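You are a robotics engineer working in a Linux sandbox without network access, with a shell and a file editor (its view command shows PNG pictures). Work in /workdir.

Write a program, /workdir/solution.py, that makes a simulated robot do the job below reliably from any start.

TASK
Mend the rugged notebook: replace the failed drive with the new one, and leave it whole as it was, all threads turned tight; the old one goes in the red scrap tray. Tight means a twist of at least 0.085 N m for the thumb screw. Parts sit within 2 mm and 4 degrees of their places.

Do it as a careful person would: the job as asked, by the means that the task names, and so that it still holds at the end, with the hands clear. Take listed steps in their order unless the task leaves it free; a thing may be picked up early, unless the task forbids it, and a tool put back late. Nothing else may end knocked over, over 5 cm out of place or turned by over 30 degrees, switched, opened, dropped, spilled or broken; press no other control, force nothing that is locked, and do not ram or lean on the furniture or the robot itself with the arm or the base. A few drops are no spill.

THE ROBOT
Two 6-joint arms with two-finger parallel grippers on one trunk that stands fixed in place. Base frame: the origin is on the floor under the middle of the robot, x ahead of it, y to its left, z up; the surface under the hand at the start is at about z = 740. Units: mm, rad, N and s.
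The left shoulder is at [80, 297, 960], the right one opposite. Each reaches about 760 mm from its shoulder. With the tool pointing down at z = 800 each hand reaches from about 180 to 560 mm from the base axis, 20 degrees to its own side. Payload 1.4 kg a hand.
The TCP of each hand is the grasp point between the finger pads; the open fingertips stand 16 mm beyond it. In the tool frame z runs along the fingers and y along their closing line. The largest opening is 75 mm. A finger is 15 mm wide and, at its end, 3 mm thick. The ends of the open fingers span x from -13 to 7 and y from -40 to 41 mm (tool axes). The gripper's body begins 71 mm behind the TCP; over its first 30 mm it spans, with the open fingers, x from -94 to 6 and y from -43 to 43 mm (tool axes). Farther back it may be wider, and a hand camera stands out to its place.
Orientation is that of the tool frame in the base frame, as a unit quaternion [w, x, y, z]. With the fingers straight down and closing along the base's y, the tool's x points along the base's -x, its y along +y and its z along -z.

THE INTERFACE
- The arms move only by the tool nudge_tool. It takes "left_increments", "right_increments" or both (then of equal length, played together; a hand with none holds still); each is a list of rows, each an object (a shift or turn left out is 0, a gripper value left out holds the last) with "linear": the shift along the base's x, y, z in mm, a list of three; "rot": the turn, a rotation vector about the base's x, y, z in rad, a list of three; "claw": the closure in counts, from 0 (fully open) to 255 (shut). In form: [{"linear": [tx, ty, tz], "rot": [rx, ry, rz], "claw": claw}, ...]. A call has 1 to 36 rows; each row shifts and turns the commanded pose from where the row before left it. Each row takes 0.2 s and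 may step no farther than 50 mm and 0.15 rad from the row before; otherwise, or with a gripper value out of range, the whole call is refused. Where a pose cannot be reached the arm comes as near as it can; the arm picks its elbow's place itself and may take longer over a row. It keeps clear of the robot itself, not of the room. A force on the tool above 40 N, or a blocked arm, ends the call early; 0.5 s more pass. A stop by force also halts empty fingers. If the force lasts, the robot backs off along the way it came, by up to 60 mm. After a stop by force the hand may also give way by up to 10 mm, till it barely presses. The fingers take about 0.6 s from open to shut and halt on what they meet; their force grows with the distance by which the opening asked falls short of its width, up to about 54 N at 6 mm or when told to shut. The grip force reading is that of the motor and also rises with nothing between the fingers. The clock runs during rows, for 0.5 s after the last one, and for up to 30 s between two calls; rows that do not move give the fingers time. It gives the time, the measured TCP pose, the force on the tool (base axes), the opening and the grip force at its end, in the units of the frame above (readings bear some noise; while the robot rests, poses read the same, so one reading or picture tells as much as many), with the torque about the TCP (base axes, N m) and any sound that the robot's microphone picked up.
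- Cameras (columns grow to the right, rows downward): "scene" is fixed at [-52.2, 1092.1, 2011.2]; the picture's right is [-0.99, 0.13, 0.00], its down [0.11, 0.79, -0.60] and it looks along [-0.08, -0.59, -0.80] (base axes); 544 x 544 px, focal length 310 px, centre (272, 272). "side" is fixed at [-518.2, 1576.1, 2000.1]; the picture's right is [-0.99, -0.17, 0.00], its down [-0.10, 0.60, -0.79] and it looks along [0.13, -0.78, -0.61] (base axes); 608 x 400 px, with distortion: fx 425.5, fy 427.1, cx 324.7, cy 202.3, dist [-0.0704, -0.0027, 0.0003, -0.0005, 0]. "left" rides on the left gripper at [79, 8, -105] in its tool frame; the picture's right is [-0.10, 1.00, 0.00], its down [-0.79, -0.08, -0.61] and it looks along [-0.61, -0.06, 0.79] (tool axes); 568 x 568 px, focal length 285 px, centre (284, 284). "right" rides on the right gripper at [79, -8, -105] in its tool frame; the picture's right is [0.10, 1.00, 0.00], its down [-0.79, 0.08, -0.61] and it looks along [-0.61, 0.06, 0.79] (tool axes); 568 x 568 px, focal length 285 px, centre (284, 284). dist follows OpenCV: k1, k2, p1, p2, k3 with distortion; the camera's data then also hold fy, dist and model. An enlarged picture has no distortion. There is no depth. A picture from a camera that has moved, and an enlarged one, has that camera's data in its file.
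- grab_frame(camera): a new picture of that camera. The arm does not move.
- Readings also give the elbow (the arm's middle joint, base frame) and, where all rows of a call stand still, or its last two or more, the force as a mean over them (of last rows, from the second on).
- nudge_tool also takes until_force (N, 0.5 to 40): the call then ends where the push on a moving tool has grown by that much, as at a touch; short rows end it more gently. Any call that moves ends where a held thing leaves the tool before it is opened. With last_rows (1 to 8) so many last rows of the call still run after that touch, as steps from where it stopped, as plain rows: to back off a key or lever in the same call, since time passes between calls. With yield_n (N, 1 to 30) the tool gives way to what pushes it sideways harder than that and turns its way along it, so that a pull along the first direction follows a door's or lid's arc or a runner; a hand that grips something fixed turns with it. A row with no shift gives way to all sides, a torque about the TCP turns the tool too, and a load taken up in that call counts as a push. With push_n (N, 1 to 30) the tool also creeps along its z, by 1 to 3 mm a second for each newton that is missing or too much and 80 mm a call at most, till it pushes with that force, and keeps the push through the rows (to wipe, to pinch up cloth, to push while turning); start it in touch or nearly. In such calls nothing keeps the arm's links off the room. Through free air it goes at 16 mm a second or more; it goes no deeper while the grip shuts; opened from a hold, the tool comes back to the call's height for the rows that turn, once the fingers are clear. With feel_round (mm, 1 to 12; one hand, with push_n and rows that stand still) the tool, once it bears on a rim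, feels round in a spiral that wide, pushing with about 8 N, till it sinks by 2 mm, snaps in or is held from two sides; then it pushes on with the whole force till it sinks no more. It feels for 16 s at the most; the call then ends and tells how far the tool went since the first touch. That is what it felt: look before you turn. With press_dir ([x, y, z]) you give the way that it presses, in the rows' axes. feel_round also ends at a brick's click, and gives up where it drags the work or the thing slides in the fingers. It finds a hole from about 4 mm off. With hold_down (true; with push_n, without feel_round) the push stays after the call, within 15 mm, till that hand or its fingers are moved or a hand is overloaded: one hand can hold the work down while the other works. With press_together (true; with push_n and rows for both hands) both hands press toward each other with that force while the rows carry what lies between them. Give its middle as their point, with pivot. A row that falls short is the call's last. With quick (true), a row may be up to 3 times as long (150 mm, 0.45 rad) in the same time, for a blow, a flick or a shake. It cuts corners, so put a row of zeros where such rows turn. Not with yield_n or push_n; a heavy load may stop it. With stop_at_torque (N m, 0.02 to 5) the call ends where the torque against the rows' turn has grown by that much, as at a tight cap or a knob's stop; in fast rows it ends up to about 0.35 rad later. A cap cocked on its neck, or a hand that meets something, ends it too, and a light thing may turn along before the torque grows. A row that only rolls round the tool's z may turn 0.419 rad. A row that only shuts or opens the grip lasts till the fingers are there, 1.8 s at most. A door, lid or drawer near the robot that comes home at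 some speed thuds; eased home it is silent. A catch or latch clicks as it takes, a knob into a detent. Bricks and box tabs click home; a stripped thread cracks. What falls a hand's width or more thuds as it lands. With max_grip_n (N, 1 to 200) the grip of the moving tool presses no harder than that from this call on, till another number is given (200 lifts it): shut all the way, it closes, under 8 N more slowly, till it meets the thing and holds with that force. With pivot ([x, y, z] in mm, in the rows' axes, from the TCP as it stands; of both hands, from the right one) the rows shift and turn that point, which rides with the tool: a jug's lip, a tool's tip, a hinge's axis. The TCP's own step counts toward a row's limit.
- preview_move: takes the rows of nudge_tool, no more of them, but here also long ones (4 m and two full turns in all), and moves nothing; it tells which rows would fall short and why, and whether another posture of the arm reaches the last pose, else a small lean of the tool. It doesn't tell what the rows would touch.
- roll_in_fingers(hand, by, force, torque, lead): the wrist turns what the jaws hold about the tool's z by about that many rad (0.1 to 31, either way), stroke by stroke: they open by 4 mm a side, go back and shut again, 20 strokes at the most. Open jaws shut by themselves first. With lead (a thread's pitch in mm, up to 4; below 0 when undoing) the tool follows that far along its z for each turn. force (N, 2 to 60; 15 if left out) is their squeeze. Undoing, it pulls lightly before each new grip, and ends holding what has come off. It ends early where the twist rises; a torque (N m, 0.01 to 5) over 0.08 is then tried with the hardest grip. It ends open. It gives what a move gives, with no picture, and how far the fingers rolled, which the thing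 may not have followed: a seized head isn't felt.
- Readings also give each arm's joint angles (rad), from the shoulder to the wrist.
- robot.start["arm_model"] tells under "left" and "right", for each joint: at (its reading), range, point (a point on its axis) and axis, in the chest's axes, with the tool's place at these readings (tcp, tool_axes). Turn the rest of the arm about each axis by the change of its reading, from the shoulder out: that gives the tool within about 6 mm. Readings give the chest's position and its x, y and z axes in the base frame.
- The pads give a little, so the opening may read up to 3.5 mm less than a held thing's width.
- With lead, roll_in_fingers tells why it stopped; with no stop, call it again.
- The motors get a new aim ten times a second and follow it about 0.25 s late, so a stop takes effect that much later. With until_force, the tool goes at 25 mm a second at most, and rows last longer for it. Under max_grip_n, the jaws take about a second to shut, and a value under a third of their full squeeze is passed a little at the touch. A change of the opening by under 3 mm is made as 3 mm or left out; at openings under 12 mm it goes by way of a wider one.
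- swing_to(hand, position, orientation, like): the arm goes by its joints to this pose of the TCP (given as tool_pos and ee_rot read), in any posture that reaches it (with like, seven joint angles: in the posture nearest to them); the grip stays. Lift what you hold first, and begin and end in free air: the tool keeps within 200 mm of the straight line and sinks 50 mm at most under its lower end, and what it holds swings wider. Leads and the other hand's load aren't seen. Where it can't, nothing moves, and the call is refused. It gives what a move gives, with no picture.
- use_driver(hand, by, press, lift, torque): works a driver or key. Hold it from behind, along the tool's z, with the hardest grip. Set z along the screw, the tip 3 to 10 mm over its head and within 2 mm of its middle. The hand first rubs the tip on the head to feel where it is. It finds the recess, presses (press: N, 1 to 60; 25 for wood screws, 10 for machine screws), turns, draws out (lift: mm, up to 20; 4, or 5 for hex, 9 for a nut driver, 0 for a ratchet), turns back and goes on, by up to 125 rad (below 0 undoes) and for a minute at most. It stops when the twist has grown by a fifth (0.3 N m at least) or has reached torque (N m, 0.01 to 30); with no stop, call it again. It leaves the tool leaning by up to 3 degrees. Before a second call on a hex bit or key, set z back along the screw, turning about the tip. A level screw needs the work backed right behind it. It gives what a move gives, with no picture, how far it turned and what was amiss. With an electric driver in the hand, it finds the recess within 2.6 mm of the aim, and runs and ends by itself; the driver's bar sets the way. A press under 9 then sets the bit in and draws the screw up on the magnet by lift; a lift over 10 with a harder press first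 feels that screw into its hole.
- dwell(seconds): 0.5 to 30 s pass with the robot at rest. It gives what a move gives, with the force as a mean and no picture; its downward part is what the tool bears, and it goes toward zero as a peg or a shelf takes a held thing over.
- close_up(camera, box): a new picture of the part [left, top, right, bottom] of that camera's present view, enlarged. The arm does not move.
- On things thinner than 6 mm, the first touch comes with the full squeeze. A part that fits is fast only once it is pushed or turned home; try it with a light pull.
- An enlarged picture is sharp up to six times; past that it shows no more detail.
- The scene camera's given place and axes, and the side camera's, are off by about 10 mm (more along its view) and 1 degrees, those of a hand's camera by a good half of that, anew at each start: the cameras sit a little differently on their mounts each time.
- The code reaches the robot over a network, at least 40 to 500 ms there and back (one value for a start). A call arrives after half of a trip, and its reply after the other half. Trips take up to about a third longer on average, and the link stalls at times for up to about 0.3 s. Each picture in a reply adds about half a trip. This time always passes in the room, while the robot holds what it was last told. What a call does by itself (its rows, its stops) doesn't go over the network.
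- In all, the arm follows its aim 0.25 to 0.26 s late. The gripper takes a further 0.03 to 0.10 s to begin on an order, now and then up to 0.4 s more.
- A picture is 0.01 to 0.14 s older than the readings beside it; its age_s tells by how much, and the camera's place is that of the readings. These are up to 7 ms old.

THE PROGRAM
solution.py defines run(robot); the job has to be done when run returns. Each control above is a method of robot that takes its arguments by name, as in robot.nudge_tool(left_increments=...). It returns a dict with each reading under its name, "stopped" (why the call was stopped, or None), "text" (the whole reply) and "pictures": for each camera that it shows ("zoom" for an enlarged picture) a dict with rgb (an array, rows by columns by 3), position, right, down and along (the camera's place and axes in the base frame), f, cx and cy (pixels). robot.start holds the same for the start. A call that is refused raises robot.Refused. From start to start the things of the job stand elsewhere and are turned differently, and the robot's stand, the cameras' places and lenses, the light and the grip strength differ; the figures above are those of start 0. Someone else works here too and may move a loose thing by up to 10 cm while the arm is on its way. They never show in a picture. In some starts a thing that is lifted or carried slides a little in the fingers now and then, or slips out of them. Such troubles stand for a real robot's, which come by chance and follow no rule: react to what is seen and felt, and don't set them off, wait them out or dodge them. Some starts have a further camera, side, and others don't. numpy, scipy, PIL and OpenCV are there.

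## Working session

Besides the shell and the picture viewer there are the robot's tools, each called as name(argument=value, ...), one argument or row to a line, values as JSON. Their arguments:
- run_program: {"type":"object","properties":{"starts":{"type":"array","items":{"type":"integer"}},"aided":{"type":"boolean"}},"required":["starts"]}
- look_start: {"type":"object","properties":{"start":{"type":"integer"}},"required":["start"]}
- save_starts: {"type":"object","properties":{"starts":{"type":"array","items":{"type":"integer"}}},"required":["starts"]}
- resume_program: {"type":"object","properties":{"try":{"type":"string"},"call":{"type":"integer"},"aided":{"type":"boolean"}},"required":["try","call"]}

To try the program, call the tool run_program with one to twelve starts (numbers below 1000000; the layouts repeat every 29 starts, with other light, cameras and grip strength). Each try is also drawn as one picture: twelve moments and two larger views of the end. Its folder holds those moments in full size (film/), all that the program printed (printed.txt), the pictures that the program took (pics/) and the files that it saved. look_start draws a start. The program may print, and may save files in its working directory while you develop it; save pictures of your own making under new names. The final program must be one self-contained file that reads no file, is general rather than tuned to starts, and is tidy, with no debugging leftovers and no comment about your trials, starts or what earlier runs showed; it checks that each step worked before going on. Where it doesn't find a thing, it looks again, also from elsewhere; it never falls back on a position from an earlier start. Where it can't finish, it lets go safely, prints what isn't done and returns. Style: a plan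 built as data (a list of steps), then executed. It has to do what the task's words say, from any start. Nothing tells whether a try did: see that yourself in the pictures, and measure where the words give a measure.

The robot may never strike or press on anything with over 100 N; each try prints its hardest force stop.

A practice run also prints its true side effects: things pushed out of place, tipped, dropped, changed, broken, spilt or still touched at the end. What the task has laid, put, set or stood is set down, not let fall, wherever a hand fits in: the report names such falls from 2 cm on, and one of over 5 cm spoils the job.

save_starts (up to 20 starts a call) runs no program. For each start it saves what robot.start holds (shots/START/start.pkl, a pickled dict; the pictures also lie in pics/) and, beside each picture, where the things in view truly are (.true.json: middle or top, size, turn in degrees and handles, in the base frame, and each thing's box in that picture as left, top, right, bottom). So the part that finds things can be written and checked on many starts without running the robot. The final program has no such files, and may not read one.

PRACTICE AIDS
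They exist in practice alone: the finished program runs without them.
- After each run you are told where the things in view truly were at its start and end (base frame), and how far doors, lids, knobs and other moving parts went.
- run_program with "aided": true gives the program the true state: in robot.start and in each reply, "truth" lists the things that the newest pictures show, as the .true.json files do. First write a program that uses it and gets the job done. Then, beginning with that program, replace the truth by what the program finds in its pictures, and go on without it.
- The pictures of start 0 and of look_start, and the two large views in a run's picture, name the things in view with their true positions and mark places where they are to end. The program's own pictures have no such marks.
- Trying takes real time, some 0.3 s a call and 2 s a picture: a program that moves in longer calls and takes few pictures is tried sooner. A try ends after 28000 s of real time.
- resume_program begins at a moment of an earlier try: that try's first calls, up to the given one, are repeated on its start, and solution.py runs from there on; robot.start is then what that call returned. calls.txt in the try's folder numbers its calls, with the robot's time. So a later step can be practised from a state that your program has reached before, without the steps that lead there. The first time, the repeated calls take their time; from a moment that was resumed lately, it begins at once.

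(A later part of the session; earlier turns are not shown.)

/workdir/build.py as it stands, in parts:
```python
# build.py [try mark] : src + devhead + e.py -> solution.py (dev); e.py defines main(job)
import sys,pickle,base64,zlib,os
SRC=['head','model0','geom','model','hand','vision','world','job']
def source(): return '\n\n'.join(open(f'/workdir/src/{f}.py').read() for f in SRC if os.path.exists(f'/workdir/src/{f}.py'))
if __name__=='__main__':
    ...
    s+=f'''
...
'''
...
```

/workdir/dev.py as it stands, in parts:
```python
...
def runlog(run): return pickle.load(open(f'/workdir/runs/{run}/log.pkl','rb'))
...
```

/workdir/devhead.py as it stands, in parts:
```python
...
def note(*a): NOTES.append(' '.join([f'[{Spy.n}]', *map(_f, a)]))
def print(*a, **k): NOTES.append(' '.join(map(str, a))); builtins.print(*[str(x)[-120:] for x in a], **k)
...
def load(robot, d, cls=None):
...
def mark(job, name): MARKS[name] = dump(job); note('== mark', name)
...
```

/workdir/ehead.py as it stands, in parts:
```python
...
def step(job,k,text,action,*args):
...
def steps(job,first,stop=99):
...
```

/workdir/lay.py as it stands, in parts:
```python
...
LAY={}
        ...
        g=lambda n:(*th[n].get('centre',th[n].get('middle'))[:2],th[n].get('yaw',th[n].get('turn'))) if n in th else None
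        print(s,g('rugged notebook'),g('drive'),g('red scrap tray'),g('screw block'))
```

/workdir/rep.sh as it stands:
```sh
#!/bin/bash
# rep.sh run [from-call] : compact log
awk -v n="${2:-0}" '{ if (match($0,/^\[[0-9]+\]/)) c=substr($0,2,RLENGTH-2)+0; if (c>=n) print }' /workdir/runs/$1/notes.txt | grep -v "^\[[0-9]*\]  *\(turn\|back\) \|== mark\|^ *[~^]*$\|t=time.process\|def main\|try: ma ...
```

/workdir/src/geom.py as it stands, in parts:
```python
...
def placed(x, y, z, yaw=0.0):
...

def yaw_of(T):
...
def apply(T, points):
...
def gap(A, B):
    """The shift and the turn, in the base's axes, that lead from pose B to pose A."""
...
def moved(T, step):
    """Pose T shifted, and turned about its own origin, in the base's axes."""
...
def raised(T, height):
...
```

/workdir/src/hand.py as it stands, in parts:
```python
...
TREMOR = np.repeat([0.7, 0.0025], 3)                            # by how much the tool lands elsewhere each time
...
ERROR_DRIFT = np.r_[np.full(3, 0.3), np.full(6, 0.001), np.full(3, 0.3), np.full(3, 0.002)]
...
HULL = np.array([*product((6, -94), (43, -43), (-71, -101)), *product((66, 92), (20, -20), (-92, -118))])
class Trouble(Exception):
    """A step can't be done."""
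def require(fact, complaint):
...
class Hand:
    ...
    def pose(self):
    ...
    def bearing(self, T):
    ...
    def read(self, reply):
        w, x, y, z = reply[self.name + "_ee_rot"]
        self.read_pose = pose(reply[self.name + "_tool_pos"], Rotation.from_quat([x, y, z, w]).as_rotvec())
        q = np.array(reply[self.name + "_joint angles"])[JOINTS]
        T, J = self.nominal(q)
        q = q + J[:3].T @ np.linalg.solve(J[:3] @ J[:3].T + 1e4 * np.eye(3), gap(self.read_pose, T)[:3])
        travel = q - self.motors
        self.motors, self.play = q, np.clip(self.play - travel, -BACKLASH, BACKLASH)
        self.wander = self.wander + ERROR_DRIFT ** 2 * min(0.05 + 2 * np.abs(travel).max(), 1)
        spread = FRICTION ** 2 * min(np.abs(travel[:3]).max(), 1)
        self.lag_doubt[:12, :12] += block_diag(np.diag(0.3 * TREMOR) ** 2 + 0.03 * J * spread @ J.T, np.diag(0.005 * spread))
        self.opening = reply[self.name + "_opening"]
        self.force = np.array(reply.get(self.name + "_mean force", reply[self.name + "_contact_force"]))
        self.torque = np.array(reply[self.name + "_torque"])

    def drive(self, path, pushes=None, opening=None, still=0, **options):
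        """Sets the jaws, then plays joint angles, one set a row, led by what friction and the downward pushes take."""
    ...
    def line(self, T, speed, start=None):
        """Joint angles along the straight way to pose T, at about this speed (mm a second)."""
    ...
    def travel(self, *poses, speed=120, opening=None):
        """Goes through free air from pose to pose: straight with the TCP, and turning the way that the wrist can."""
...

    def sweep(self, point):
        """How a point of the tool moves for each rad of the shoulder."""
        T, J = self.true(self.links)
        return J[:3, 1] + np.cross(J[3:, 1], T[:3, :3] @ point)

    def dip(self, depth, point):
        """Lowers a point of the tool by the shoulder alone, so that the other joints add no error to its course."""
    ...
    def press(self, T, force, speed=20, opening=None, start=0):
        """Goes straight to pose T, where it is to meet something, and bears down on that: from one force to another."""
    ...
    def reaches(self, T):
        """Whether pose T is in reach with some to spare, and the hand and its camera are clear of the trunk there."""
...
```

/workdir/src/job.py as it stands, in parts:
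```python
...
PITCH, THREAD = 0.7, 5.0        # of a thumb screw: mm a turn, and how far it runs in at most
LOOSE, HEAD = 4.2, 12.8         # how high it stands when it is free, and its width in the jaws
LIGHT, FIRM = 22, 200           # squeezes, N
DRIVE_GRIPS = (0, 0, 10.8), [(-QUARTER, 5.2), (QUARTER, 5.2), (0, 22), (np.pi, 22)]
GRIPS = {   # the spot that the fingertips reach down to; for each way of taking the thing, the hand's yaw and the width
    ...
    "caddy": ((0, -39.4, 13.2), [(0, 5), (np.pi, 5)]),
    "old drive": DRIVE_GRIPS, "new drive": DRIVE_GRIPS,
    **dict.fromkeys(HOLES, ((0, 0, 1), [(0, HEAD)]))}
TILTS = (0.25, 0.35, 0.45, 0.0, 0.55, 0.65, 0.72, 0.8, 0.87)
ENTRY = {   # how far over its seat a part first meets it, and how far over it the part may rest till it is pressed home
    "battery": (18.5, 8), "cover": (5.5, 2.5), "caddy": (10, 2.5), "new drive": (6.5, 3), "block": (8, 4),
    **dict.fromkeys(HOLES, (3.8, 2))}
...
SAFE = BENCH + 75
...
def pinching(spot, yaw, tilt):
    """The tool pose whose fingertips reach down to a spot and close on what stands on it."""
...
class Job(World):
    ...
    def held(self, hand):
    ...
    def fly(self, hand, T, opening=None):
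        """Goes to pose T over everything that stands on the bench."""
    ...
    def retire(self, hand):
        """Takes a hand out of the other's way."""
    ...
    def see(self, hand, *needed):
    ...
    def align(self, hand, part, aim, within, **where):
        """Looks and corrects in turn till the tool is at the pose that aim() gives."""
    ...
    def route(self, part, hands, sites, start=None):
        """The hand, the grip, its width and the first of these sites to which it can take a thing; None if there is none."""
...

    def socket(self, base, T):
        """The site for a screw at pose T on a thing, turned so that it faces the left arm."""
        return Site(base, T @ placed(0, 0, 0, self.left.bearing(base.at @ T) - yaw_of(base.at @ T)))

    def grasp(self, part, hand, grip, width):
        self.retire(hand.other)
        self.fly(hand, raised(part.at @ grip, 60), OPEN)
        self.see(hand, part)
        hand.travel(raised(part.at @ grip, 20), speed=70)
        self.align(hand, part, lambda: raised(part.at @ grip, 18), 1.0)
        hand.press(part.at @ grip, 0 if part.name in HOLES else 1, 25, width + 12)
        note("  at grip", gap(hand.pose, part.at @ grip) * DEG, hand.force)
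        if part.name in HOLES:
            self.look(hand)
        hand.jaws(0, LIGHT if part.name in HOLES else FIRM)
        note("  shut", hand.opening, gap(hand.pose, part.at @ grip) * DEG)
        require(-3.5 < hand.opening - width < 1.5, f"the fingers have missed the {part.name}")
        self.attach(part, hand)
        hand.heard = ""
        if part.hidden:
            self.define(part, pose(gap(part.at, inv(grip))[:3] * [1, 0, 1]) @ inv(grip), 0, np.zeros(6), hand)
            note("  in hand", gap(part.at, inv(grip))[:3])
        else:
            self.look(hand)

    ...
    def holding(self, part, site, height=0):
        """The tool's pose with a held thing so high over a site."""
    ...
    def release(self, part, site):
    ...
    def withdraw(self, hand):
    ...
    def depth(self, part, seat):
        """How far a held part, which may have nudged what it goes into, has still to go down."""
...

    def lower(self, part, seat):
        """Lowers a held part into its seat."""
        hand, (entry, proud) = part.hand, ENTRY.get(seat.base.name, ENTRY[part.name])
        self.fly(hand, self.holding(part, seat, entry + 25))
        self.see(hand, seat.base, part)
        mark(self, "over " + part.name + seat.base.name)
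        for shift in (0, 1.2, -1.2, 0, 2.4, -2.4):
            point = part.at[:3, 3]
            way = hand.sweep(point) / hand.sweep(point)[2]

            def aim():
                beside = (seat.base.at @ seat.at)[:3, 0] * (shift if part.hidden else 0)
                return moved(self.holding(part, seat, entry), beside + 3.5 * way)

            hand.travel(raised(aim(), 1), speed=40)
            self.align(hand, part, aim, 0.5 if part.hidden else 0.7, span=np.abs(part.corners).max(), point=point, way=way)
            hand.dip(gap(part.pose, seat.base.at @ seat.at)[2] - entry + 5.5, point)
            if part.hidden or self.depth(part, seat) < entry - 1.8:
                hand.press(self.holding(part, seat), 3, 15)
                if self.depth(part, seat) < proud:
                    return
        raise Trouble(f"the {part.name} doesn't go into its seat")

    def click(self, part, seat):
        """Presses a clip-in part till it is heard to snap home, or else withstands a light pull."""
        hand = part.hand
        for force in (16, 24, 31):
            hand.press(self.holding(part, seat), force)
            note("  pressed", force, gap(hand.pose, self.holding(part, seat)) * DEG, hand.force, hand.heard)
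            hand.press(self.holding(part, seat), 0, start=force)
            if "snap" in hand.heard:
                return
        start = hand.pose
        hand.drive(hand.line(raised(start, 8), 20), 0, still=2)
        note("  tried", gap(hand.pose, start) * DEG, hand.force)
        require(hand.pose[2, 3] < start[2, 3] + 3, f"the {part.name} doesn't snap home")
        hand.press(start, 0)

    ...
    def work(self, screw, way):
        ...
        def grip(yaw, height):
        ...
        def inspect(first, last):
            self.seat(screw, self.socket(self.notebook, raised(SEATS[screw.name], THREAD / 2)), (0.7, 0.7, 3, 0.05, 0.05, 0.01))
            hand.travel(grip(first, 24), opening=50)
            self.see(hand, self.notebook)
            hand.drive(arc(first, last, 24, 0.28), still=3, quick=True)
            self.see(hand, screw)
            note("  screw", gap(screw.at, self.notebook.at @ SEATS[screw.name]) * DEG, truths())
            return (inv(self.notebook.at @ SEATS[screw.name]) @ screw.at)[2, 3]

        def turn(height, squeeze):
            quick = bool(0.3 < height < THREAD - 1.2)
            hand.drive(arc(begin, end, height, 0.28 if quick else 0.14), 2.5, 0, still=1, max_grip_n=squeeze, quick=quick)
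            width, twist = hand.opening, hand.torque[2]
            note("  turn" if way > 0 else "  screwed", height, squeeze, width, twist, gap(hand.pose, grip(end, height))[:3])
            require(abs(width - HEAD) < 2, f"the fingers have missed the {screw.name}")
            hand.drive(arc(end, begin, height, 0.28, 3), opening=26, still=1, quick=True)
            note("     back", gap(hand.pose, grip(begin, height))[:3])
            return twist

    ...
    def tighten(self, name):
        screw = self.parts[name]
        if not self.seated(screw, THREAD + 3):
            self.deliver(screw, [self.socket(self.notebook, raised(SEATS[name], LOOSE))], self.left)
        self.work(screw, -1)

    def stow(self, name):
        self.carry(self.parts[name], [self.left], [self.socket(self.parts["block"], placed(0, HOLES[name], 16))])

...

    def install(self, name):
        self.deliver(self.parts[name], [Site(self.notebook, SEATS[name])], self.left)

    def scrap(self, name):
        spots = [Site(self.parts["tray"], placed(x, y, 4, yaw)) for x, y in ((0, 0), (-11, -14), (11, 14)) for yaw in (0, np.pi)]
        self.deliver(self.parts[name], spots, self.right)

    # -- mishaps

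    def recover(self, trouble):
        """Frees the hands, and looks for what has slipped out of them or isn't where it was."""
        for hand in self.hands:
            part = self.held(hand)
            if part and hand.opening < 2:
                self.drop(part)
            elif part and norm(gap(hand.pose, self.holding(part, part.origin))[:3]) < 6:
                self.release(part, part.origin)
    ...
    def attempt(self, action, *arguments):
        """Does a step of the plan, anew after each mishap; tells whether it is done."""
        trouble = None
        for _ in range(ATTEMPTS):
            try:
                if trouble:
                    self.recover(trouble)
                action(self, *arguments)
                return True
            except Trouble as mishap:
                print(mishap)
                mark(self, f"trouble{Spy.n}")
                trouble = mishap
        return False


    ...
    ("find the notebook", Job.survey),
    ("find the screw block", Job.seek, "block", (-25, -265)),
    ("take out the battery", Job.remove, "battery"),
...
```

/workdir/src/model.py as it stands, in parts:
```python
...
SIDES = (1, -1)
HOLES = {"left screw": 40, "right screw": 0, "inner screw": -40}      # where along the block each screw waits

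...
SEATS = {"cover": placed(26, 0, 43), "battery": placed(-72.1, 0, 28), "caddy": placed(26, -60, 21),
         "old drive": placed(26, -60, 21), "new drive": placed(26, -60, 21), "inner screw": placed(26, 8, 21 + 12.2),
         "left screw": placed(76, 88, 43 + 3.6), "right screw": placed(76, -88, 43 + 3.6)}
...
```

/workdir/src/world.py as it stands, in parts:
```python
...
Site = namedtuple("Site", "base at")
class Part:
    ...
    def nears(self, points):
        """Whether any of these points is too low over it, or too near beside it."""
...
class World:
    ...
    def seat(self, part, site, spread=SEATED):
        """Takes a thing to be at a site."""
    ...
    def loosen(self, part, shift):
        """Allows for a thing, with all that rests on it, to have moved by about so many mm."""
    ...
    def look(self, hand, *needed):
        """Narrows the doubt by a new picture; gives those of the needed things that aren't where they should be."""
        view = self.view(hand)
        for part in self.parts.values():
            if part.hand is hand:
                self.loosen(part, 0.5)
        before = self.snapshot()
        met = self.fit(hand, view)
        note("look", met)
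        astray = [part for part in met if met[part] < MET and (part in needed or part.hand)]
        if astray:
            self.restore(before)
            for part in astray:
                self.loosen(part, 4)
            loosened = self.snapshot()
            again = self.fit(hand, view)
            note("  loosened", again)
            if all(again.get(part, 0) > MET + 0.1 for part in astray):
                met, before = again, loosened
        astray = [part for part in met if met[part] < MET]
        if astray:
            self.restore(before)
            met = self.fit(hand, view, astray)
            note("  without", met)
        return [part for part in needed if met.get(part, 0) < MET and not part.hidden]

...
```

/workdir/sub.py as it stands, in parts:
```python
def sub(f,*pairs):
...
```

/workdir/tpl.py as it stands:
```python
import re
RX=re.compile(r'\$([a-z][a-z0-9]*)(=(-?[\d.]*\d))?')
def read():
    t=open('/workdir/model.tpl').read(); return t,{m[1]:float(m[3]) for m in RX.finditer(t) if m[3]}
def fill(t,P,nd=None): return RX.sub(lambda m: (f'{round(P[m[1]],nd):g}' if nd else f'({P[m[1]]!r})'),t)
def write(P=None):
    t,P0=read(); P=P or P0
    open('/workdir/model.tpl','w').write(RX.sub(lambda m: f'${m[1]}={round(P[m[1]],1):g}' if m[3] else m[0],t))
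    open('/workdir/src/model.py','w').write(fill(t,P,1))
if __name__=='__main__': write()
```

```bash
cd /workdir && cp -r src old/src5 && cat > /tmp/ed.py <<'E'
from sub import sub
sub('src/hand.py',
("        self.lag_doubt[:12, :12] += block_diag(np.diag(0.3 * TREMOR) ** 2 + 0.03 * J * spread @ J.T, np.diag(0.005 * spread))\n",
 "        drift = np.diag((0.3 + 0.5 * np.abs(travel).max()) * TREMOR) ** 2 + 0.03 * J * spread @ J.T\n"
 "        self.lag_doubt[:12, :12] += block_diag(drift, np.diag(0.005 * spread))\n"),
("    def sweep(self, point):",
'''    def arrive(self, T, within):
        """Makes up for it where the last move has ended short of pose T."""
        for _ in range(2):
            if norm(gap(T, self.pose)[:3]) > within:
                note("   short", gap(self.pose, T)[:3], self.force)
                self.drive(self.line(T, 40), still=2)

    def sweep(self, point):'''))
sub('src/world.py',
('''            for part in astray:
                self.loosen(part, 4)
''','''            hand.wander = (2 * ERROR_DRIFT) ** 2 * 16
            for part in astray:
                self.loosen(part, 3)
'''))
sub('src/job.py',
("    **dict.fromkeys(HOLES, ((0, 0, 1), [(0, HEAD)]))}","    **dict.fromkeys(HOLES, ((0, 0, 1), [(yaw, HEAD) for yaw in SWIVELS]))}"),
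("DRIVE_GRIPS = (0, 0, 10.8)","SWIVELS = (0, 0.3, -0.3, 0.6, -0.6)\nDRIVE_GRIPS = (0, 0, 10.8)"),
('''    def socket(self, base, T):''','''    def grasp(self''','''    def sockets(self, base, T):
        """The sites for a screw at pose T on a thing: turned so that it faces the left arm, or more and more aside."""
        facing = self.left.bearing(base.at @ T) - yaw_of(base.at @ T)
        return [Site(base, T @ placed(0, 0, 0, facing + yaw)) for yaw in SWIVELS]

'''),
('''        note("  at grip",''','''        hand.arrive(part.at @ grip, 2.5)
        note("  at grip",'''),
('''    def lower(self, part, seat):''','''    def click(self''','''    def poise(self, part, site):
        """Brings a held part into line with a site, a little over it; lets it down, to 2 mm under that if nothing stops it."""
        hand, point = part.hand, part.at[:3, 3]
        way = hand.sweep(point) / hand.sweep(point)[2]

        def aim():
            return moved(self.holding(part, site), (5 if part.hidden else 3.5) * way)

        hand.travel(raised(aim(), 1), speed=40)
        self.align(hand, part, aim, 0.5 if part.hidden else 0.7, span=np.abs(part.corners).max(), point=point, way=way)
        hand.dip(gap(part.pose, site.base.at @ site.at)[2] + 2, point)

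    def gauge(self, screw, site):
        """Finds how far a held screw stands out of the fingers, by setting its tip on a site."""
        hand = screw.hand
        self.poise(screw, site)
        hand.press(self.holding(screw, site, -1), 3, 15)
        height = self.depth(screw, site)
        require(abs(height) < 6, f"the {screw.name} doesn't stand upright in the fingers")
        screw.at = inv(hand.pose) @ raised(screw.pose, -height)

    def lower(self, part, seat):
        """Lowers a held part into its seat."""
        hand, (entry, proud) = part.hand, ENTRY.get(seat.base.name, ENTRY[part.name])
        self.fly(hand, self.holding(part, seat, entry + 25))
        self.see(hand, seat.base, part)
        mark(self, "over " + part.name + seat.base.name)
        ahead = np.cross((seat.at @ inv(part.at))[:3, 1], (0, 0, 1)) * bool(part.hidden)
        if part.hidden:
            self.gauge(part, Site(seat.base, moved(seat.at, (0, -7, entry))))
        for shift in (0, 1.2, -1.2, 0, 2.4, -2.4):
            self.poise(part, Site(seat.base, moved(seat.at, shift * ahead + (0, 0, entry))))
            if part.hidden or self.depth(part, seat) < entry - 1.8:
                hand.press(self.holding(part, seat), 3, 15)
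                if self.depth(part, seat) < proud:
                    return
        raise Trouble(f"the {part.name} doesn't go into its seat")

'''),
("self.seat(screw, self.socket(self.notebook, raised(SEATS[screw.name], THREAD / 2)), (0.7, 0.7, 3, 0.05, 0.05, 0.01))",
 "halfway = self.sockets(self.notebook, raised(SEATS[screw.name], THREAD / 2))[0]\n            self.seat(screw, halfway, (0.7, 0.7, 3, 0.05, 0.05, 0.01))"),
('''            quick = bool(0.3 < height < THREAD - 1.2)
''','''            quick = bool(0.3 < height < THREAD - 1.2)
            hand.arrive(grip(begin, height), 2.8)
'''),
("[self.socket(self.notebook, raised(SEATS[name], LOOSE))]","self.sockets(self.notebook, raised(SEATS[name], LOOSE))"),
('''[self.socket(self.parts["block"], placed(0, HOLES[name], 16))]''','''self.sockets(self.parts["block"], placed(0, HOLES[name], 16))'''),
)
sub('src/world.py',("(2 * ERROR_DRIFT) ** 2 * 16","(6 * ERROR_DRIFT) ** 2"))
E
python /tmp/ed.py && cat sub.py && cat > /tmp/r.py <<'E'
exec(open('dev.py').read())
from lay import LAY
job=load(None,runlog('039_start20')['marks']['1']); job.left.error=np.zeros(15); job.right.error=np.zeros(15)
seen=set()
for s,th in LAY.items():
    c=th['rugged notebook']['centre']; key=(round(c[0]/50),round(c[1]/50))
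    if key in seen: continue
    seen.add(key); b=th['screw block']['centre']
    for dx in (0,15):
      job.notebook.at=placed(c[0]+dx,c[1],740); job.parts['block'].at=placed(b[0]+dx,b[1],740)
      for n in SEATS:
        if n!='new drive': job.parts[n].at=job.notebook.at@SEATS[n]; job.parts[n].base=job.notebook
      out=[]
      for n in HOLES:
        S=job.parts[n]; S.at=job.notebook.at@job.sockets(job.notebook,raised(SEATS[n],LOOSE))[0].at
        t=time.time(); sites=job.sockets(job.parts['block'],placed(0,HOLES[n],16)); r=job.route(S,[job.left],sites)
        out.append(r and (round(float(np.arccos(-r[1][2,2])),2),round(float(np.arctan2(-r[1][0,1],r[1][1,1])),1),SWIVELS[[x is r[3] for x in sites].index(True)],round(time.time()-t,1)))
      print(s,c[:2],b[:2],dx,out)
E
python /tmp/r.py
```

```text
def sub(f,*pairs):
    f='/workdir/'+f; s=open(f).read()
    for p in pairs:
        if len(p)==3:
            a,z,b=p; assert s.count(a)==1,(f,a,s.count(a)); i=s.index(a); j=s.index(z,i+1) if z else len(s); s=s[:i]+b+s[j:]
        else:
            a,b=p; assert s.count(a)==1,(f,a,s.count(a)); s=s.replace(a,b)
    open(f,'w').write(s)
0 [535.0, 215.0] [510.0, -50.0] 0 [(0.45, -0.0, 0, 0.1), (0.55, -0.0, 0, 0.1), (0.55, -0.0, 0, 0.1)]
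0 [535.0, 215.0] [510.0, -50.0] 15 [(0.45, -0.0, 0, 0.1), (0.55, -0.0, 0, 0.1), (0.55, -0.0, 0, 0.1)]
1 [435.0, 165.0] [410.0, -100.0] 0 [(0.25, -0.0, 0, 0.1), (0.25, -0.0, 0, 0.1), (0.45, -0.0, 0, 0.1)]
1 [435.0, 165.0] [410.0, -100.0] 15 [(0.25, -0.0, 0, 0.1), (0.35, -0.0, 0, 0.1), (0.45, -0.0, 0, 0.1)]
2 [485.0, 115.0] [460.0, -150.0] 0 [(0.45, -0.0, 0, 0.1), (0.55, 0.3, 0, 0.1), (0.65, -0.0, 0, 0.1)]
2 [485.0, 115.0] [460.0, -150.0] 15 [(0.45, -0.0, 0, 0.1), (0.65, 0.3, 0, 0.1), None]
3 [485.0, 165.0] [460.0, -100.0] 0 [(0.35, -0.0, 0, 0.1), (0.45, -0.0, 0, 0.1), (0.55, -0.0, 0, 0.1)]
3 [485.0, 165.0] [460.0, -100.0] 15 [(0.35, -0.0, 0, 0.1), (0.45, -0.0, 0, 0.1), (0.55, -0.0, 0, 0.1)]
11 [485.0, 215.0] [460.0, -50.0] 0 [(0.25, -0.0, 0, 0.1), (0.35, -0.0, 0, 0.1), (0.45, -0.0, 0, 0.1)]
11 [485.0, 215.0] [460.0, -50.0] 15 [(0.25, -0.0, 0, 0.1), (0.35, -0.0, 0, 0.1), (0.45, -0.0, 0, 0.1)]Traceback (most recent call last):
  File "/tmp/r.py", line 6, in <module>
    c=th['rugged notebook']['centre']; key=(round(c[0]/50),round(c[1]/50))
      ~~^^^^^^^^^^^^^^^^^^^
KeyError: 'rugged notebook'
```

```bash
cd /workdir && cat > /tmp/r.py <<'E'
exec(open('dev.py').read())
from lay import LAY
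print(sorted({(tuple(th['rugged notebook']['centre'][:2]),tuple(th['screw block']['centre'][:2]),th['screw block'].get('yaw')) for th in LAY.values() if 'rugged notebook' in th and 'screw block' in th}))
job=load(None,runlog('039_start20')['marks']['1']); print(job.notebook.at[:3,3],job.parts['block'].at[:3,3],job.left.error); job.left.error=np.zeros(15); job.right.error=np.zeros(15)
H=job.left
for dx in (0,15):
    job.notebook.at=placed(485+dx,115,740); job.parts['block'].at=placed(460+dx,-150,740)
    for n in SEATS:
        if n!='new drive': job.parts[n].at=job.notebook.at@SEATS[n]; job.parts[n].base=job.notebook
    for name,base,T in(('blk',job.parts['block'],placed(0,-40,16)),('nb',job.notebook,raised(SEATS['inner screw'],4))):
      s=job.sockets(base,T)[0]
      for tilt in (.55,.65,.72,.8,.87):
        row=''
        for yaw in np.arange(-.9,.91,.15):
            P=base.at@s.at@pinching((0,0,1),yaw,tilt)
            near=[p.name for p in job.parts.values() if (p.base or p is job.bench) and p.nears(apply(P,HULL))]
            row+=(near[0][0] if near else '.')+('R' if not H.reaches(P) else 'U' if not H.reaches(raised(P,70)) else '.')+' '
        print(dx,name,tilt,row)
E
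python /tmp/r.py
```

```text
[((385.0, 215.0), (360.0, -50.0), -90.0), ((435.0, 165.0), (410.0, -100.0), -90.0), ((485.0, 115.0), (460.0, -150.0), -90.0), ((485.0, 165.0), (460.0, -100.0), -90.0), ((485.0, 215.0), (460.0, -50.0), -90.0), ((535.0, 215.0), (510.0, -50.0), -90.0)]
[495.93  98.28 740.  ] [ 460.97 -165.05  740.  ] [-6.3  -0.51 -1.48  0.02  0.01 -0.05 -0.05 -0.01 -0.    0.11 -1.65  0.87 -0.   -0.01  0.04]
0 blk 0.55 .R .R .R .R .R .R .R .R .R .R .R .R .R 
0 blk 0.65 .R .R .R .U .U .. .. .. .U .U .R .R .R 
0 blk 0.72 .R .R .U n. .. n. .. .. .. .. .U .R .R 
0 blk 0.8 nR nU n. n. n. n. .. .. .. .. .. .U .R 
0 blk 0.87 nR n. n. n. n. n. .. .. .. .. .. .. .R 
0 nb 0.55 .. .. .. .. .. .. .. .. .. .. .. .. .. 
0 nb 0.65 .. .. .. .. .. .. .. .. .. .. .. .. .. 
0 nb 0.72 .. .. b. b. b. b. b. b. b. b. b. b. b. 
0 nb 0.8 n. n. n. n. n. n. n. n. n. n. n. n. n. 
0 nb 0.87 n. n. n. n. n. n. n. n. n. n. n. n. n. 
15 blk 0.55 .R .R .R .R .R .R .R .R .R .R .R .R .R 
15 blk 0.65 .R .R .R .R .R .U .U .U .R .R .R .R .R 
15 blk 0.72 .R .R .R nU .. n. .. .. .. .U .R .R .R 
15 blk 0.8 nR nR n. n. n. n. .. .. .. .. .. .R .R 
15 blk 0.87 nR nU n. n. n. n. .. .. .. .. .. .U .R 
15 nb 0.55 .. .. .. .. .. .. .. .. .. .. .. .. .. 
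15 nb 0.65 .. .. .. .. .. .. .. .. .. .. .. .. .. 
15 nb 0.72 .. b. b. b. b. b. b. b. b. b. b. b. b. 
15 nb 0.8 n. n. n. n. n. n. n. n. n. n. n. n. n. 
15 nb 0.87 n. n. n. n. n. n. n. n. n. n. n. n. n. 
```

```bash
cd /workdir && cat > /tmp/ed.py <<'E'
from sub import sub
sub('model.tpl',('{"left screw": 40, "right screw": 0, "inner screw": -40}','{"left screw": -40, "right screw": 0, "inner screw": 40}'))
sub('src/job.py',
('''    # -- mishaps
''','''    def finish(self):
        """Sets back what a hand still holds, and takes both hands clear."""
        for hand in sorted(self.hands, key=lambda hand: hand.pose[2, 3]):
            part = self.held(hand)
            if part:
                self.fly(hand, self.holding(part, part.origin, 25))
                hand.press(self.holding(part, part.origin), 2)
                self.release(part, part.origin)
            elif hand.pose[2, 3] < SAFE:
                self.withdraw(hand)
            self.retire(hand)

    # -- mishaps
'''),
("            except Trouble as mishap:","            except (Trouble, self.robot.Refused, np.linalg.LinAlgError) as mishap:"))
E
python /tmp/ed.py && python tpl.py && cp e.py old/e_loop.py && cat > e.py <<'E'
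def main(job):
    steps(job,0); step(job,'fin','finish',Job.finish)
E
python build.py
```

```text
(no output)
```

run_program(
  starts=[20,4,13,1],
  aided=true,
)

```text
start 20: the program ran to its end; ended at 2435 s after 1129 calls; force stops 0; side effects: wl cover screw is still touched; picture: runs/040_start20/film.png
truly, at the start (base frame, mm): service cover middle [511.0, 115.0, 789.0], turned -90.0 degrees; drive middle [352.0, -198.0, 750.0], turned 106.0 degrees; clip-in battery middle [423.0, 115.0, 782.0], turned -90.0 degrees; thumb screw middle [561.0, 203.0, 786.0], turned -90.0 degrees; thumb screw middle [561.0, 27.0, 786.0], turned -90.0 degrees; red scrap tray top [624.0, -175.0, 744.0], turned -76.0 degrees; screw block middle [460.0, -150.0, 748.0], turned -90.0 degrees; white precision screwdriver middle [330.0, 645.0, 747.0], turned -178.0 degrees; blue precision screwdriver middle [372.0, 645.0, 747.0], turned 4.0 degrees; steel thumb nut middle [331.0, -415.0, 757.0], turned 90.0 degrees; cooler clip middle [379.0, -415.0, 762.0], turned -90.0 degrees; red precision screwdriver middle [422.0, 645.0, 747.0], turned 4.0 degrees; rugged notebook middle [485.0, 115.0, 771.0], turned -90.0 degrees; yellow precision screwdriver middle [471.0, 645.0, 747.0], turned 2.0 degrees; steel thumb nut middle [331.0, -461.0, 757.0], turned 90.0 degrees; cooler clip middle [379.0, -460.0, 762.0], turned -90.0 degrees
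truly, at the end (base frame, mm): service cover middle [511.0, 114.0, 789.0], turned -90.0 degrees; drive middle [510.0, 55.0, 771.0], turned -90.0 degrees; clip-in battery middle [425.0, 328.0, 754.0], turned 0.0 degrees; thumb screw middle [561.0, 203.0, 786.0], turned 141.0 degrees; thumb screw middle [560.0, 27.0, 786.0], turned -45.0 degrees; failed drive middle [625.0, -175.0, 754.0], turned -75.0 degrees; red scrap tray top [624.0, -175.0, 744.0], turned -76.0 degrees; rugged notebook middle [484.0, 115.0, 771.0], turned -90.0 degrees; notebook leaflet middle [721.0, 143.0, 873.0], turned -90.0 degrees; steel thumb nut middle [331.0, -415.0, 757.0], turned 90.0 degrees; cooler clip middle [379.0, -415.0, 762.0], turned -90.0 degrees; screw block middle [458.0, -148.0, 748.0], turned -90.0 degrees; steel thumb nut middle [331.0, -461.0, 757.0], turned 90.0 degrees; cooler clip middle [379.0, -460.0, 762.0], turned -90.0 degrees; red scrap tray middle [624.0, -175.0, 752.0], turned -76.0 degrees; steel thumb nut middle [331.0, -507.0, 757.0], turned 90.0 degrees
stopped in row 3 (left hand): the held thing left the tool; the commanded pose is now the measured one
the fingers have missed the right screw
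I don't see the new drive where it should be
the cover doesn't go into its seat
the cover doesn't go into its seat
the cover doesn't go into its seat
stopped in row 13 (left hand): the held thing left the tool; the commanded pose is now the measured one
stopped in row 20 (left hand): the held thing left the tool; the commanded pose is now the measured one
the fingers have missed the right screw
stopped in row 17 (left hand): the held thing left the tool; the commanded pose is now the measured one
stopped in row 18 (left hand): the held thing left the tool; the commanded pose is now the measured one
stopped in row 17 (left hand): the held thing left the tool; the commanded pose is now the measured one
stopped in row 18 (left hand): the held thing left the tool; the commanded pose is now the measured one
      ~~~~^^^^^^^^^^^^^^^^^^^^^^^^^
  File "solution.py", line 1521, in step
    assert ok
           ^^
AssertionError

start 4: the program ran to its end; ended at 732 s after 307 calls; force stops 0; side effects: none; picture: runs/040_start4/film.png
truly, at the start (base frame, mm): service cover middle [561.0, 215.0, 789.0], turned -90.0 degrees; drive middle [376.0, -40.0, 750.0], turned 77.0 degrees; clip-in battery middle [473.0, 215.0, 782.0], turned -90.0 degrees; red scrap tray top [732.0, -58.0, 744.0], turned -87.0 degrees; screw block middle [510.0, -50.0, 748.0], turned -90.0 degrees; steel thumb nut middle [381.0, -315.0, 757.0], turned 90.0 degrees; white precision screwdriver middle [380.0, 745.0, 747.0], turned -178.0 degrees; cooler clip middle [429.0, -315.0, 762.0], turned -90.0 degrees; blue precision screwdriver middle [422.0, 745.0, 747.0], turned 4.0 degrees; steel thumb nut middle [381.0, -361.0, 757.0], turned 90.0 degrees; rugged notebook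 middle [535.0, 215.0, 771.0], turned -90.0 degrees; cooler clip middle [429.0, -360.0, 762.0], turned -90.0 degrees; red precision screwdriver middle [472.0, 745.0, 747.0], turned 4.0 degrees; parts block middle [405.0, -385.0, 746.0], turned -90.0 degrees
truly, at the end (base frame, mm): service cover middle [560.0, 215.0, 789.0], turned -90.0 degrees; drive middle [376.0, -40.0, 750.0], turned 77.0 degrees; clip-in battery middle [476.0, 428.0, 754.0], turned 0.0 degrees; thumb screw middle [511.0, -90.0, 756.0], turned -135.0 degrees; thumb screw middle [510.0, -49.0, 756.0], turned 37.0 degrees; red scrap tray top [732.0, -58.0, 744.0], turned -87.0 degrees; screw block middle [510.0, -50.0, 748.0], turned -90.0 degrees; steel thumb nut middle [381.0, -407.0, 757.0], turned 90.0 degrees; steel thumb nut middle [381.0, -453.0, 757.0], turned 90.0 degrees; steel thumb nut middle [381.0, -361.0, 757.0], turned 90.0 degrees; red scrap tray middle [732.0, -58.0, 752.0], turned -87.0 degrees; beeper middle [429.0, -405.0, 754.0], turned -90.0 degrees; cooler clip middle [429.0, -360.0, 762.0], turned -90.0 degrees; parts block middle [405.0, -385.0, 746.0], turned -90.0 degrees; steel thumb nut middle [381.0, -315.0, 757.0], turned 90.0 degrees; cooler clip middle [429.0, -315.0, 762.0], turned -90.0 degrees
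the fingers have missed the left screw
I find no way for the cover
I find no way for the cover
I find no way for the cover
I find no way for the cover
I find no way for the cover
      ~~~~^^^^^^^^^^^^^^^^^^^^^^^^^
  File "solution.py", line 1521, in step
    assert ok
           ^^
AssertionError

start 13: the program ran to its end; ended at 870 s after 353 calls; force stops 0; side effects: none; picture: runs/040_start13/film.png
truly, at the start (base frame, mm): service cover middle [411.0, 215.0, 789.0], turned -90.0 degrees; drive middle [237.0, -125.0, 750.0], turned 110.0 degrees; clip-in battery middle [323.0, 215.0, 782.0], turned -90.0 degrees; thumb screw middle [461.0, 303.0, 786.0], turned -90.0 degrees; thumb screw middle [461.0, 127.0, 786.0], turned -90.0 degrees; red scrap tray top [474.0, -65.0, 744.0], turned -86.0 degrees; rugged notebook middle [385.0, 215.0, 771.0], turned -90.0 degrees; screw block middle [360.0, -50.0, 748.0], turned -90.0 degrees; red scrap tray middle [474.0, -65.0, 752.0], turned -86.0 degrees; cooler clip middle [279.0, -315.0, 762.0], turned -90.0 degrees; steel thumb nut middle [231.0, -315.0, 757.0], turned 90.0 degrees; notebook leaflet middle [616.0, 317.0, 873.0], turned -90.0 degrees; cooler clip middle [279.0, -360.0, 762.0], turned -90.0 degrees; steel thumb nut middle [231.0, -361.0, 757.0], turned 90.0 degrees; parts block middle [255.0, -385.0, 746.0], turned -90.0 degrees; beeper middle [279.0, -405.0, 754.0], turned -90.0 degrees
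truly, at the end (base frame, mm): steel caddy middle [411.0, 169.0, 771.0], turned -90.0 degrees; service cover middle [335.0, 539.0, 746.0], turned 0.0 degrees; drive middle [237.0, -125.0, 750.0], turned 110.0 degrees; clip-in battery middle [325.0, 427.0, 754.0], turned 0.0 degrees; thumb screw middle [361.0, -49.0, 756.0], turned 101.0 degrees; failed drive middle [411.0, 155.0, 771.0], turned -90.0 degrees; red scrap tray top [474.0, -65.0, 744.0], turned -86.0 degrees; beeper middle [279.0, -405.0, 754.0], turned -90.0 degrees; cooler clip middle [279.0, -360.0, 762.0], turned -90.0 degrees; steel thumb nut middle [231.0, -407.0, 757.0], turned 90.0 degrees; steel thumb nut middle [231.0, -453.0, 757.0], turned 90.0 degrees; parts block middle [255.0, -385.0, 746.0], turned -90.0 degrees; steel thumb nut middle [231.0, -361.0, 757.0], turned 90.0 degrees; cooler clip middle [279.0, -315.0, 762.0], turned -90.0 degrees; steel thumb nut middle [231.0, -315.0, 757.0], turned 90.0 degrees; mainboard middle [435.0, -395.0, 769.0], turned -90.0 degrees
I find no way for the caddy
I find no way for the caddy
I find no way for the caddy
I find no way for the caddy
I find no way for the caddy
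      ~~~~^^^^^^^^^^^^^^^^^^^^^^^^^
  File "solution.py", line 1521, in step
    assert ok
           ^^
AssertionError

start 1: the program ran to its end; ended at 2474 s after 1170 calls; force stops 0; side effects: none; picture: runs/040_start1/film.png
truly, at the start (base frame, mm): service cover middle [461.0, 165.0, 789.0], turned -90.0 degrees; drive middle [290.0, -130.0, 750.0], turned -110.0 degrees; clip-in battery middle [373.0, 165.0, 782.0], turned -90.0 degrees; thumb screw middle [511.0, 253.0, 786.0], turned -90.0 degrees; thumb screw middle [511.0, 77.0, 786.0], turned -90.0 degrees; red scrap tray top [548.0, -148.0, 744.0], turned -107.0 degrees; rugged notebook middle [435.0, 165.0, 771.0], turned -90.0 degrees; screw block middle [410.0, -100.0, 748.0], turned -90.0 degrees; steel thumb nut middle [281.0, -365.0, 757.0], turned 90.0 degrees; cooler clip middle [329.0, -365.0, 762.0], turned -90.0 degrees; red scrap tray middle [548.0, -148.0, 752.0], turned -107.0 degrees; notebook leaflet middle [678.0, 206.0, 873.0], turned -90.0 degrees; cooler clip middle [329.0, -410.0, 762.0], turned -90.0 degrees
truly, at the end (base frame, mm): service cover middle [461.0, 165.0, 789.0], turned -90.0 degrees; drive middle [460.0, 105.0, 771.0], turned -90.0 degrees; clip-in battery middle [372.0, 165.0, 782.0], turned -90.0 degrees; thumb screw middle [510.0, 77.0, 786.0], turned 36.0 degrees; failed drive middle [547.0, -150.0, 754.0], turned -107.0 degrees; red scrap tray top [548.0, -148.0, 744.0], turned -107.0 degrees; cooler clip middle [329.0, -410.0, 762.0], turned -90.0 degrees; steel thumb nut middle [281.0, -411.0, 757.0], turned 90.0 degrees; steel thumb nut middle [281.0, -457.0, 757.0], turned 90.0 degrees; cooler clip middle [329.0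, -365.0, 762.0], turned -90.0 degrees; beeper middle [329.0, -455.0, 754.0], turned -90.0 degrees; steel thumb nut middle [281.0, -365.0, 757.0], turned 90.0 degrees; parts block middle [305.0, -435.0, 746.0], turned -90.0 degrees; steel thumb nut middle [281.0, -503.0, 757.0], turned 90.0 degrees; processor pad middle [300.0, -585.0, 746.0], turned -90.0 degrees; mainboard middle [485.0, -445.0, 769.0], turned -90.0 degrees
the caddy doesn't go into its seat
the caddy doesn't go into its seat
the caddy doesn't go into its seat
the caddy doesn't go into its seat
the left hand has fallen short
the left hand has fallen short
the battery doesn't go into its seat
the battery doesn't go into its seat
the battery doesn't go into its seat
```

```bash
cd /workdir && for s in 20 1; do echo == $s; grep "####\|^[a-zI]" runs/040_start$s/notes.txt | cut -c1-95 | sed 's/ \[(.*//; s/ None$//' | awk '{printf "%s%s", $0, (NR%2? " | ":"\n")}'; done
```

```text
== 20
[22] #### done 0 find the notebook cpu 4.10 time 45.40 | [24] #### done 1 find the screw block cpu 1.78 time 49.30
[56] #### done 2 take out the battery cpu 2.30 time 114.50 | [110] #### done 3 undo the cover's left screw cpu 2.81 time 288.80
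[139] #### done 4 put it in the block cpu 1.78 time 336.40 | stopped in row 3 (left hand): the held thing left the tool; the commanded pose is now the measu
the fingers have missed the right screw | [232] #### done 5 undo the cover's right screw cpu 3.80 time 586.10
[274] #### done 6 put it in the block cpu 2.74 time 647.70 | [298] #### done 7 take off the cover cpu 2.48 time 692.10
[343] #### done 8 undo the caddy's screw cpu 2.50 time 854.70 | [384] #### done 9 put it in the block cpu 2.68 time 919.60
[412] #### done 10 take off the caddy cpu 1.89 time 967.10 | [415] #### done 11 find the new drive cpu 1.88 time 974.80
[417] #### done 12 find the scrap tray cpu 1.49 time 979.30 | [472] #### done 13 put the failed drive in the tray cpu 6.46 time 1091.80
I don't see the new drive where it should be | [560] #### done 14 fit the new drive cpu 13.02 time 1236.50
[616] #### done 15 fit the caddy cpu 5.35 time 1312.30 | [699] #### done 16 fit the caddy's screw and tighten it cpu 7.95 time 1547.80
the cover doesn't go into its seat | the cover doesn't go into its seat
the cover doesn't go into its seat | [860] #### done 17 fit the cover cpu 26.74 time 1757.40
stopped in row 13 (left hand): the held thing left the tool; the commanded pose is now the meas | stopped in row 20 (left hand): the held thing left the tool; the commanded pose is now the meas
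[961] #### done 18 fit the cover's left screw and tighten it cpu 8.18 time 2020.10 | the fingers have missed the right screw
stopped in row 17 (left hand): the held thing left the tool; the commanded pose is now the meas | stopped in row 18 (left hand): the held thing left the tool; the commanded pose is now the meas
stopped in row 17 (left hand): the held thing left the tool; the commanded pose is now the meas | stopped in row 18 (left hand): the held thing left the tool; the commanded pose is now the meas
[1129] #### FAILED 19 fit the cover's right screw and tighten it cpu 10.63 time 2434.60 | == 1
[22] #### done 0 find the notebook cpu 4.17 time 44.90 | [24] #### done 1 find the screw block cpu 2.01 time 48.80
[56] #### done 2 take out the battery cpu 2.31 time 114.50 | [100] #### done 3 undo the cover's left screw cpu 2.36 time 281.60
[135] #### done 4 put it in the block cpu 1.73 time 338.00 | [180] #### done 5 undo the cover's right screw cpu 2.16 time 510.30
[226] #### done 6 put it in the block cpu 2.66 time 577.70 | [253] #### done 7 take off the cover cpu 2.74 time 624.20
[298] #### done 8 undo the caddy's screw cpu 2.44 time 792.00 | [342] #### done 9 put it in the block cpu 2.15 time 859.30
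[376] #### done 10 take off the caddy cpu 1.92 time 913.60 | [379] #### done 11 find the new drive cpu 2.00 time 921.30
[381] #### done 12 find the scrap tray cpu 1.52 time 925.80 | [440] #### done 13 put the failed drive in the tray cpu 6.83 time 1043.60
[473] #### done 14 fit the new drive cpu 2.86 time 1105.60 | the caddy doesn't go into its seat
the caddy doesn't go into its seat | the caddy doesn't go into its seat
the caddy doesn't go into its seat | [693] #### done 15 fit the caddy cpu 31.01 time 1381.30
[779] #### done 16 fit the caddy's screw and tighten it cpu 6.77 time 1621.90 | [821] #### done 17 fit the cover cpu 4.89 time 1683.50
[904] #### done 18 fit the cover's left screw and tighten it cpu 5.98 time 1923.60 | the left hand has fallen short
the left hand has fallen short | [1037] #### done 19 fit the cover's right screw and tighten it cpu 9.36 time 2303.10
the battery doesn't go into its seat | the battery doesn't go into its seat
the battery doesn't go into its seat | [1169] #### done 20 fit the battery cpu 12.89 time 2468.40
[1170] #### done fin finish cpu 0.02 time 2473.60 | 
```

```bash
cd /workdir && tail -22 runs/040_start4/notes.txt | grep "^\[" | cut -c1-160 | head -12; tail -32 runs/040_start13/notes.txt | grep "^\[" | cut -c1-160 | head -12
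```

```text
[307] == mark trouble307
[307] == mark trouble307
[307] #### FAILED 7 take off the cover cpu 0.24 time 731.90 [('service cover', [560.0, 215.0, 789.0], -90.0, 0), ('drive', [376.0, -40.0, 750.0], 77.0, 0), ('cl
[307] == mark 7
[307] == mark end
[339] sites 0
[341] sites 10
[341] == mark trouble341
[343] sites 0
[345] sites 0
[347] sites 10
[347] == mark trouble347
[349] sites 0
[351] sites 0
[353] sites 10
[353] == mark trouble353
[353] #### FAILED 10 take off the caddy cpu 2.06 time 869.40 [('steel caddy', [411.0, 169.0, 771.0], -90.0, 0), ('service cover', [335.0, 539.0, 746.0], 0.0, 0)
```

```bash
cd /workdir && ls -l --time-style=full-iso runs/040_*/film.png | cut -c24- ; ./rep.sh 040_start1 473 150 | grep -v "look\|screwed" | head -60
```

```text
t  956453 1970-01-01 00:00:00.000000000 +0000 runs/040_start1/film.png
t  927872 1970-01-01 00:00:00.000000000 +0000 runs/040_start13/film.png
t 1084368 1970-01-01 00:00:00.000000000 +0000 runs/040_start20/film.png
t  927156 1970-01-01 00:00:00.000000000 +0000 runs/040_start4/film.png
[473]   offset [ 0.04 -0.2   0.01 -0.    0.01 -0.07] 0.02
[473] #### done 14 fit the new drive cpu 2.86 time 1105.60 [(cover, [399, 489, 746], 0, 0), (drive, [460, 105, 771], -90, 0), (battery, [378, 375, 754
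[473] route caddy left 5 0.35 notebook [ 26. -60.  21.] 0.00
[480]   align 0.83 [ 0.52  0.14 -2.48  0.21  0.16 -0.  ]
[481]   align 0.96 [ 0.71  0.11 -2.49  0.31  0.23  0.01]
[482]   at grip [-0.68  0.78 -0.89 -0.04 -0.16  0.08] [-0.62 -0.23  1.93]
[484]   shut 3.70 [-0.47  0.97 -0.53  0.02 -0.21 -0.02]
[488]   without nb:0.59 caddy:0.81 old drive:0.88 new drive:0.94 block:0.94 left screw:0.56
[490]   without nb:0.60 caddy:0.85 old drive:0.97 new drive:0.88 block:1.00
[490]   align 0.59 [ 0.51  0.04 -0.18  0.08 -0.21  0.09]
[492]   without nb:0.58 caddy:0.84 old drive:0.94 new drive:0.71 block:1.00
[492]   offset [-0.78  0.22  7.78  0.19  0.64 -0.07] 8.47
[494]   without nb:0.56 caddy:0.89 old drive:0.94 new drive:0.80 block:1.00
[494]   align 0.60 [-0.25 -0.38 -0.85  0.01  0.    0.02]
[496]   without nb:0.60 caddy:0.81 old drive:0.97 new drive:0.85 block:1.00
[496]   offset [ 1.3  -0.65 12.22 -0.01  0.15 -0.03] 12.33
[498]   without nb:0.62 caddy:0.87 old drive:0.99 new drive:0.81 block:1.00
[500]   align 0.19 [ 0.09 -0.27 -0.16  0.26  0.22  0.03]
[502]   without nb:0.63 caddy:0.79 old drive:0.95 new drive:0.63 block:1.00
[502]   offset [-0.01  0.16  9.32  0.01  0.26 -0.03] 9.51
[504]   without nb:0.63 caddy:0.87 old drive:0.97 new drive:0.80 block:1.00
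[512]   align 1.30 [ 1.34 -0.96  1.26 -0.1  -0.53  0.04]
[514]   without nb:0.65 caddy:0.78 old drive:0.96 new drive:0.50 block:1.00
[514]   offset [-0.7   0.48  8.96  0.29  0.82 -0.03] 9.89
[516]   without nb:0.63 caddy:0.88 old drive:0.94 new drive:0.82 block:1.00
[517]   align 0.48 [ 0.6  -0.45  1.04 -0.11 -0.19  0.07]
[519]   without nb:0.63 caddy:0.78 old drive:0.98 new drive:0.77 block:1.00
[519]   offset [-0.66  0.23  9.94  0.3   0.56 -0.08] 10.73
[521]   without nb:0.59 caddy:0.93 old drive:0.94 new drive:0.81 block:1.00
[521]   align 0.51 [ 0.06  0.12 -1.08  0.06  0.    0.  ]
[523]   without nb:0.59 caddy:0.77 old drive:0.96 new drive:0.49 block:1.00
[523]   offset [ 0.12 -0.44 10.24  0.12  0.33 -0.01] 10.63
the caddy doesnt go into its seat
[525]   without nb:0.55 caddy:0.81 old drive:0.88 new drive:0.96 block:0.94 left screw:0.51
[527]   without nb:0.63 caddy:0.93 old drive:0.97 new drive:0.82 block:1.00
[530]   align 0.58 [ 0.61 -0.21 -0.31  0.16  0.16  0.02]
[531]   without nb:0.61 caddy:0.82 old drive:0.95 new drive:0.89 block:1.00
[533]   align 0.58 [-0.1   0.1   0.4   0.25  0.36 -0.  ]
[535]   without nb:0.59 caddy:0.88 old drive:0.95 new drive:0.72 block:1.00
[535]   offset [-0.56  0.08  8.41  0.01  0.19 -0.  ] 8.54
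[537]   without nb:0.58 caddy:0.89 old drive:0.96 new drive:0.89 block:1.00
[543]   align 0.69 [ 0.44 -0.22 -0.61  0.06 -0.   -0.01]
[545]   without nb:0.59 caddy:0.88 old drive:0.96 new drive:0.80 block:1.00
[545]   offset [-0.63  0.03  8.42  0.19  0.56 -0.02] 9.05
[547]   without nb:0.60 caddy:0.88 old drive:0.95 new drive:0.81 block:1.00
[552]   align 0.27 [ 0.03 -0.2   0.5  -0.15 -0.4   0.01]
[554]   without nb:0.57 caddy:0.89 old drive:0.96 new drive:0.79 block:1.00
[554]   offset [-0.69  0.5   7.81  0.53  1.02 -0.02] 9.20
[556]   without nb:0.61 caddy:0.87 old drive:0.95 new drive:0.81 block:1.00
[557]   align 0.56 [-0.43 -0.29  0.34 -0.05 -0.07 -0.  ]
[559]   without nb:0.62 caddy:0.78 old drive:0.96 new drive:0.65 block:1.00
[559]   offset [ 0.86 -0.45  9.92  0.15  0.41 -0.02] 10.39
[561]   without nb:0.61 caddy:0.87 old drive:0.98 new drive:0.87 block:1.00
[569]   align 0.72 [ 0.2  -0.57 -0.62  0.08  0.11 -0.01]
[571]   without nb:0.65 caddy:0.89 old drive:0.98 new drive:0.79 block:1.00
[571]   offset [ 0.75 -0.06  8.96  0.11  0.21  0.03] 9.25
[573]   without nb:0.61 caddy:0.87 old drive:0.97 new drive:0.80 block:1.00
[573]   align 0.59 [ 0.25 -0.58  0.22 -0.06 -0.13 -0.03]
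[575]   without nb:0.60 caddy:0.77 old drive:0.97 new drive:0.43 block:1.00
[575]   offset [ 1.13 -0.41 10.35  0.05  0.15  0.02] 10.52
```

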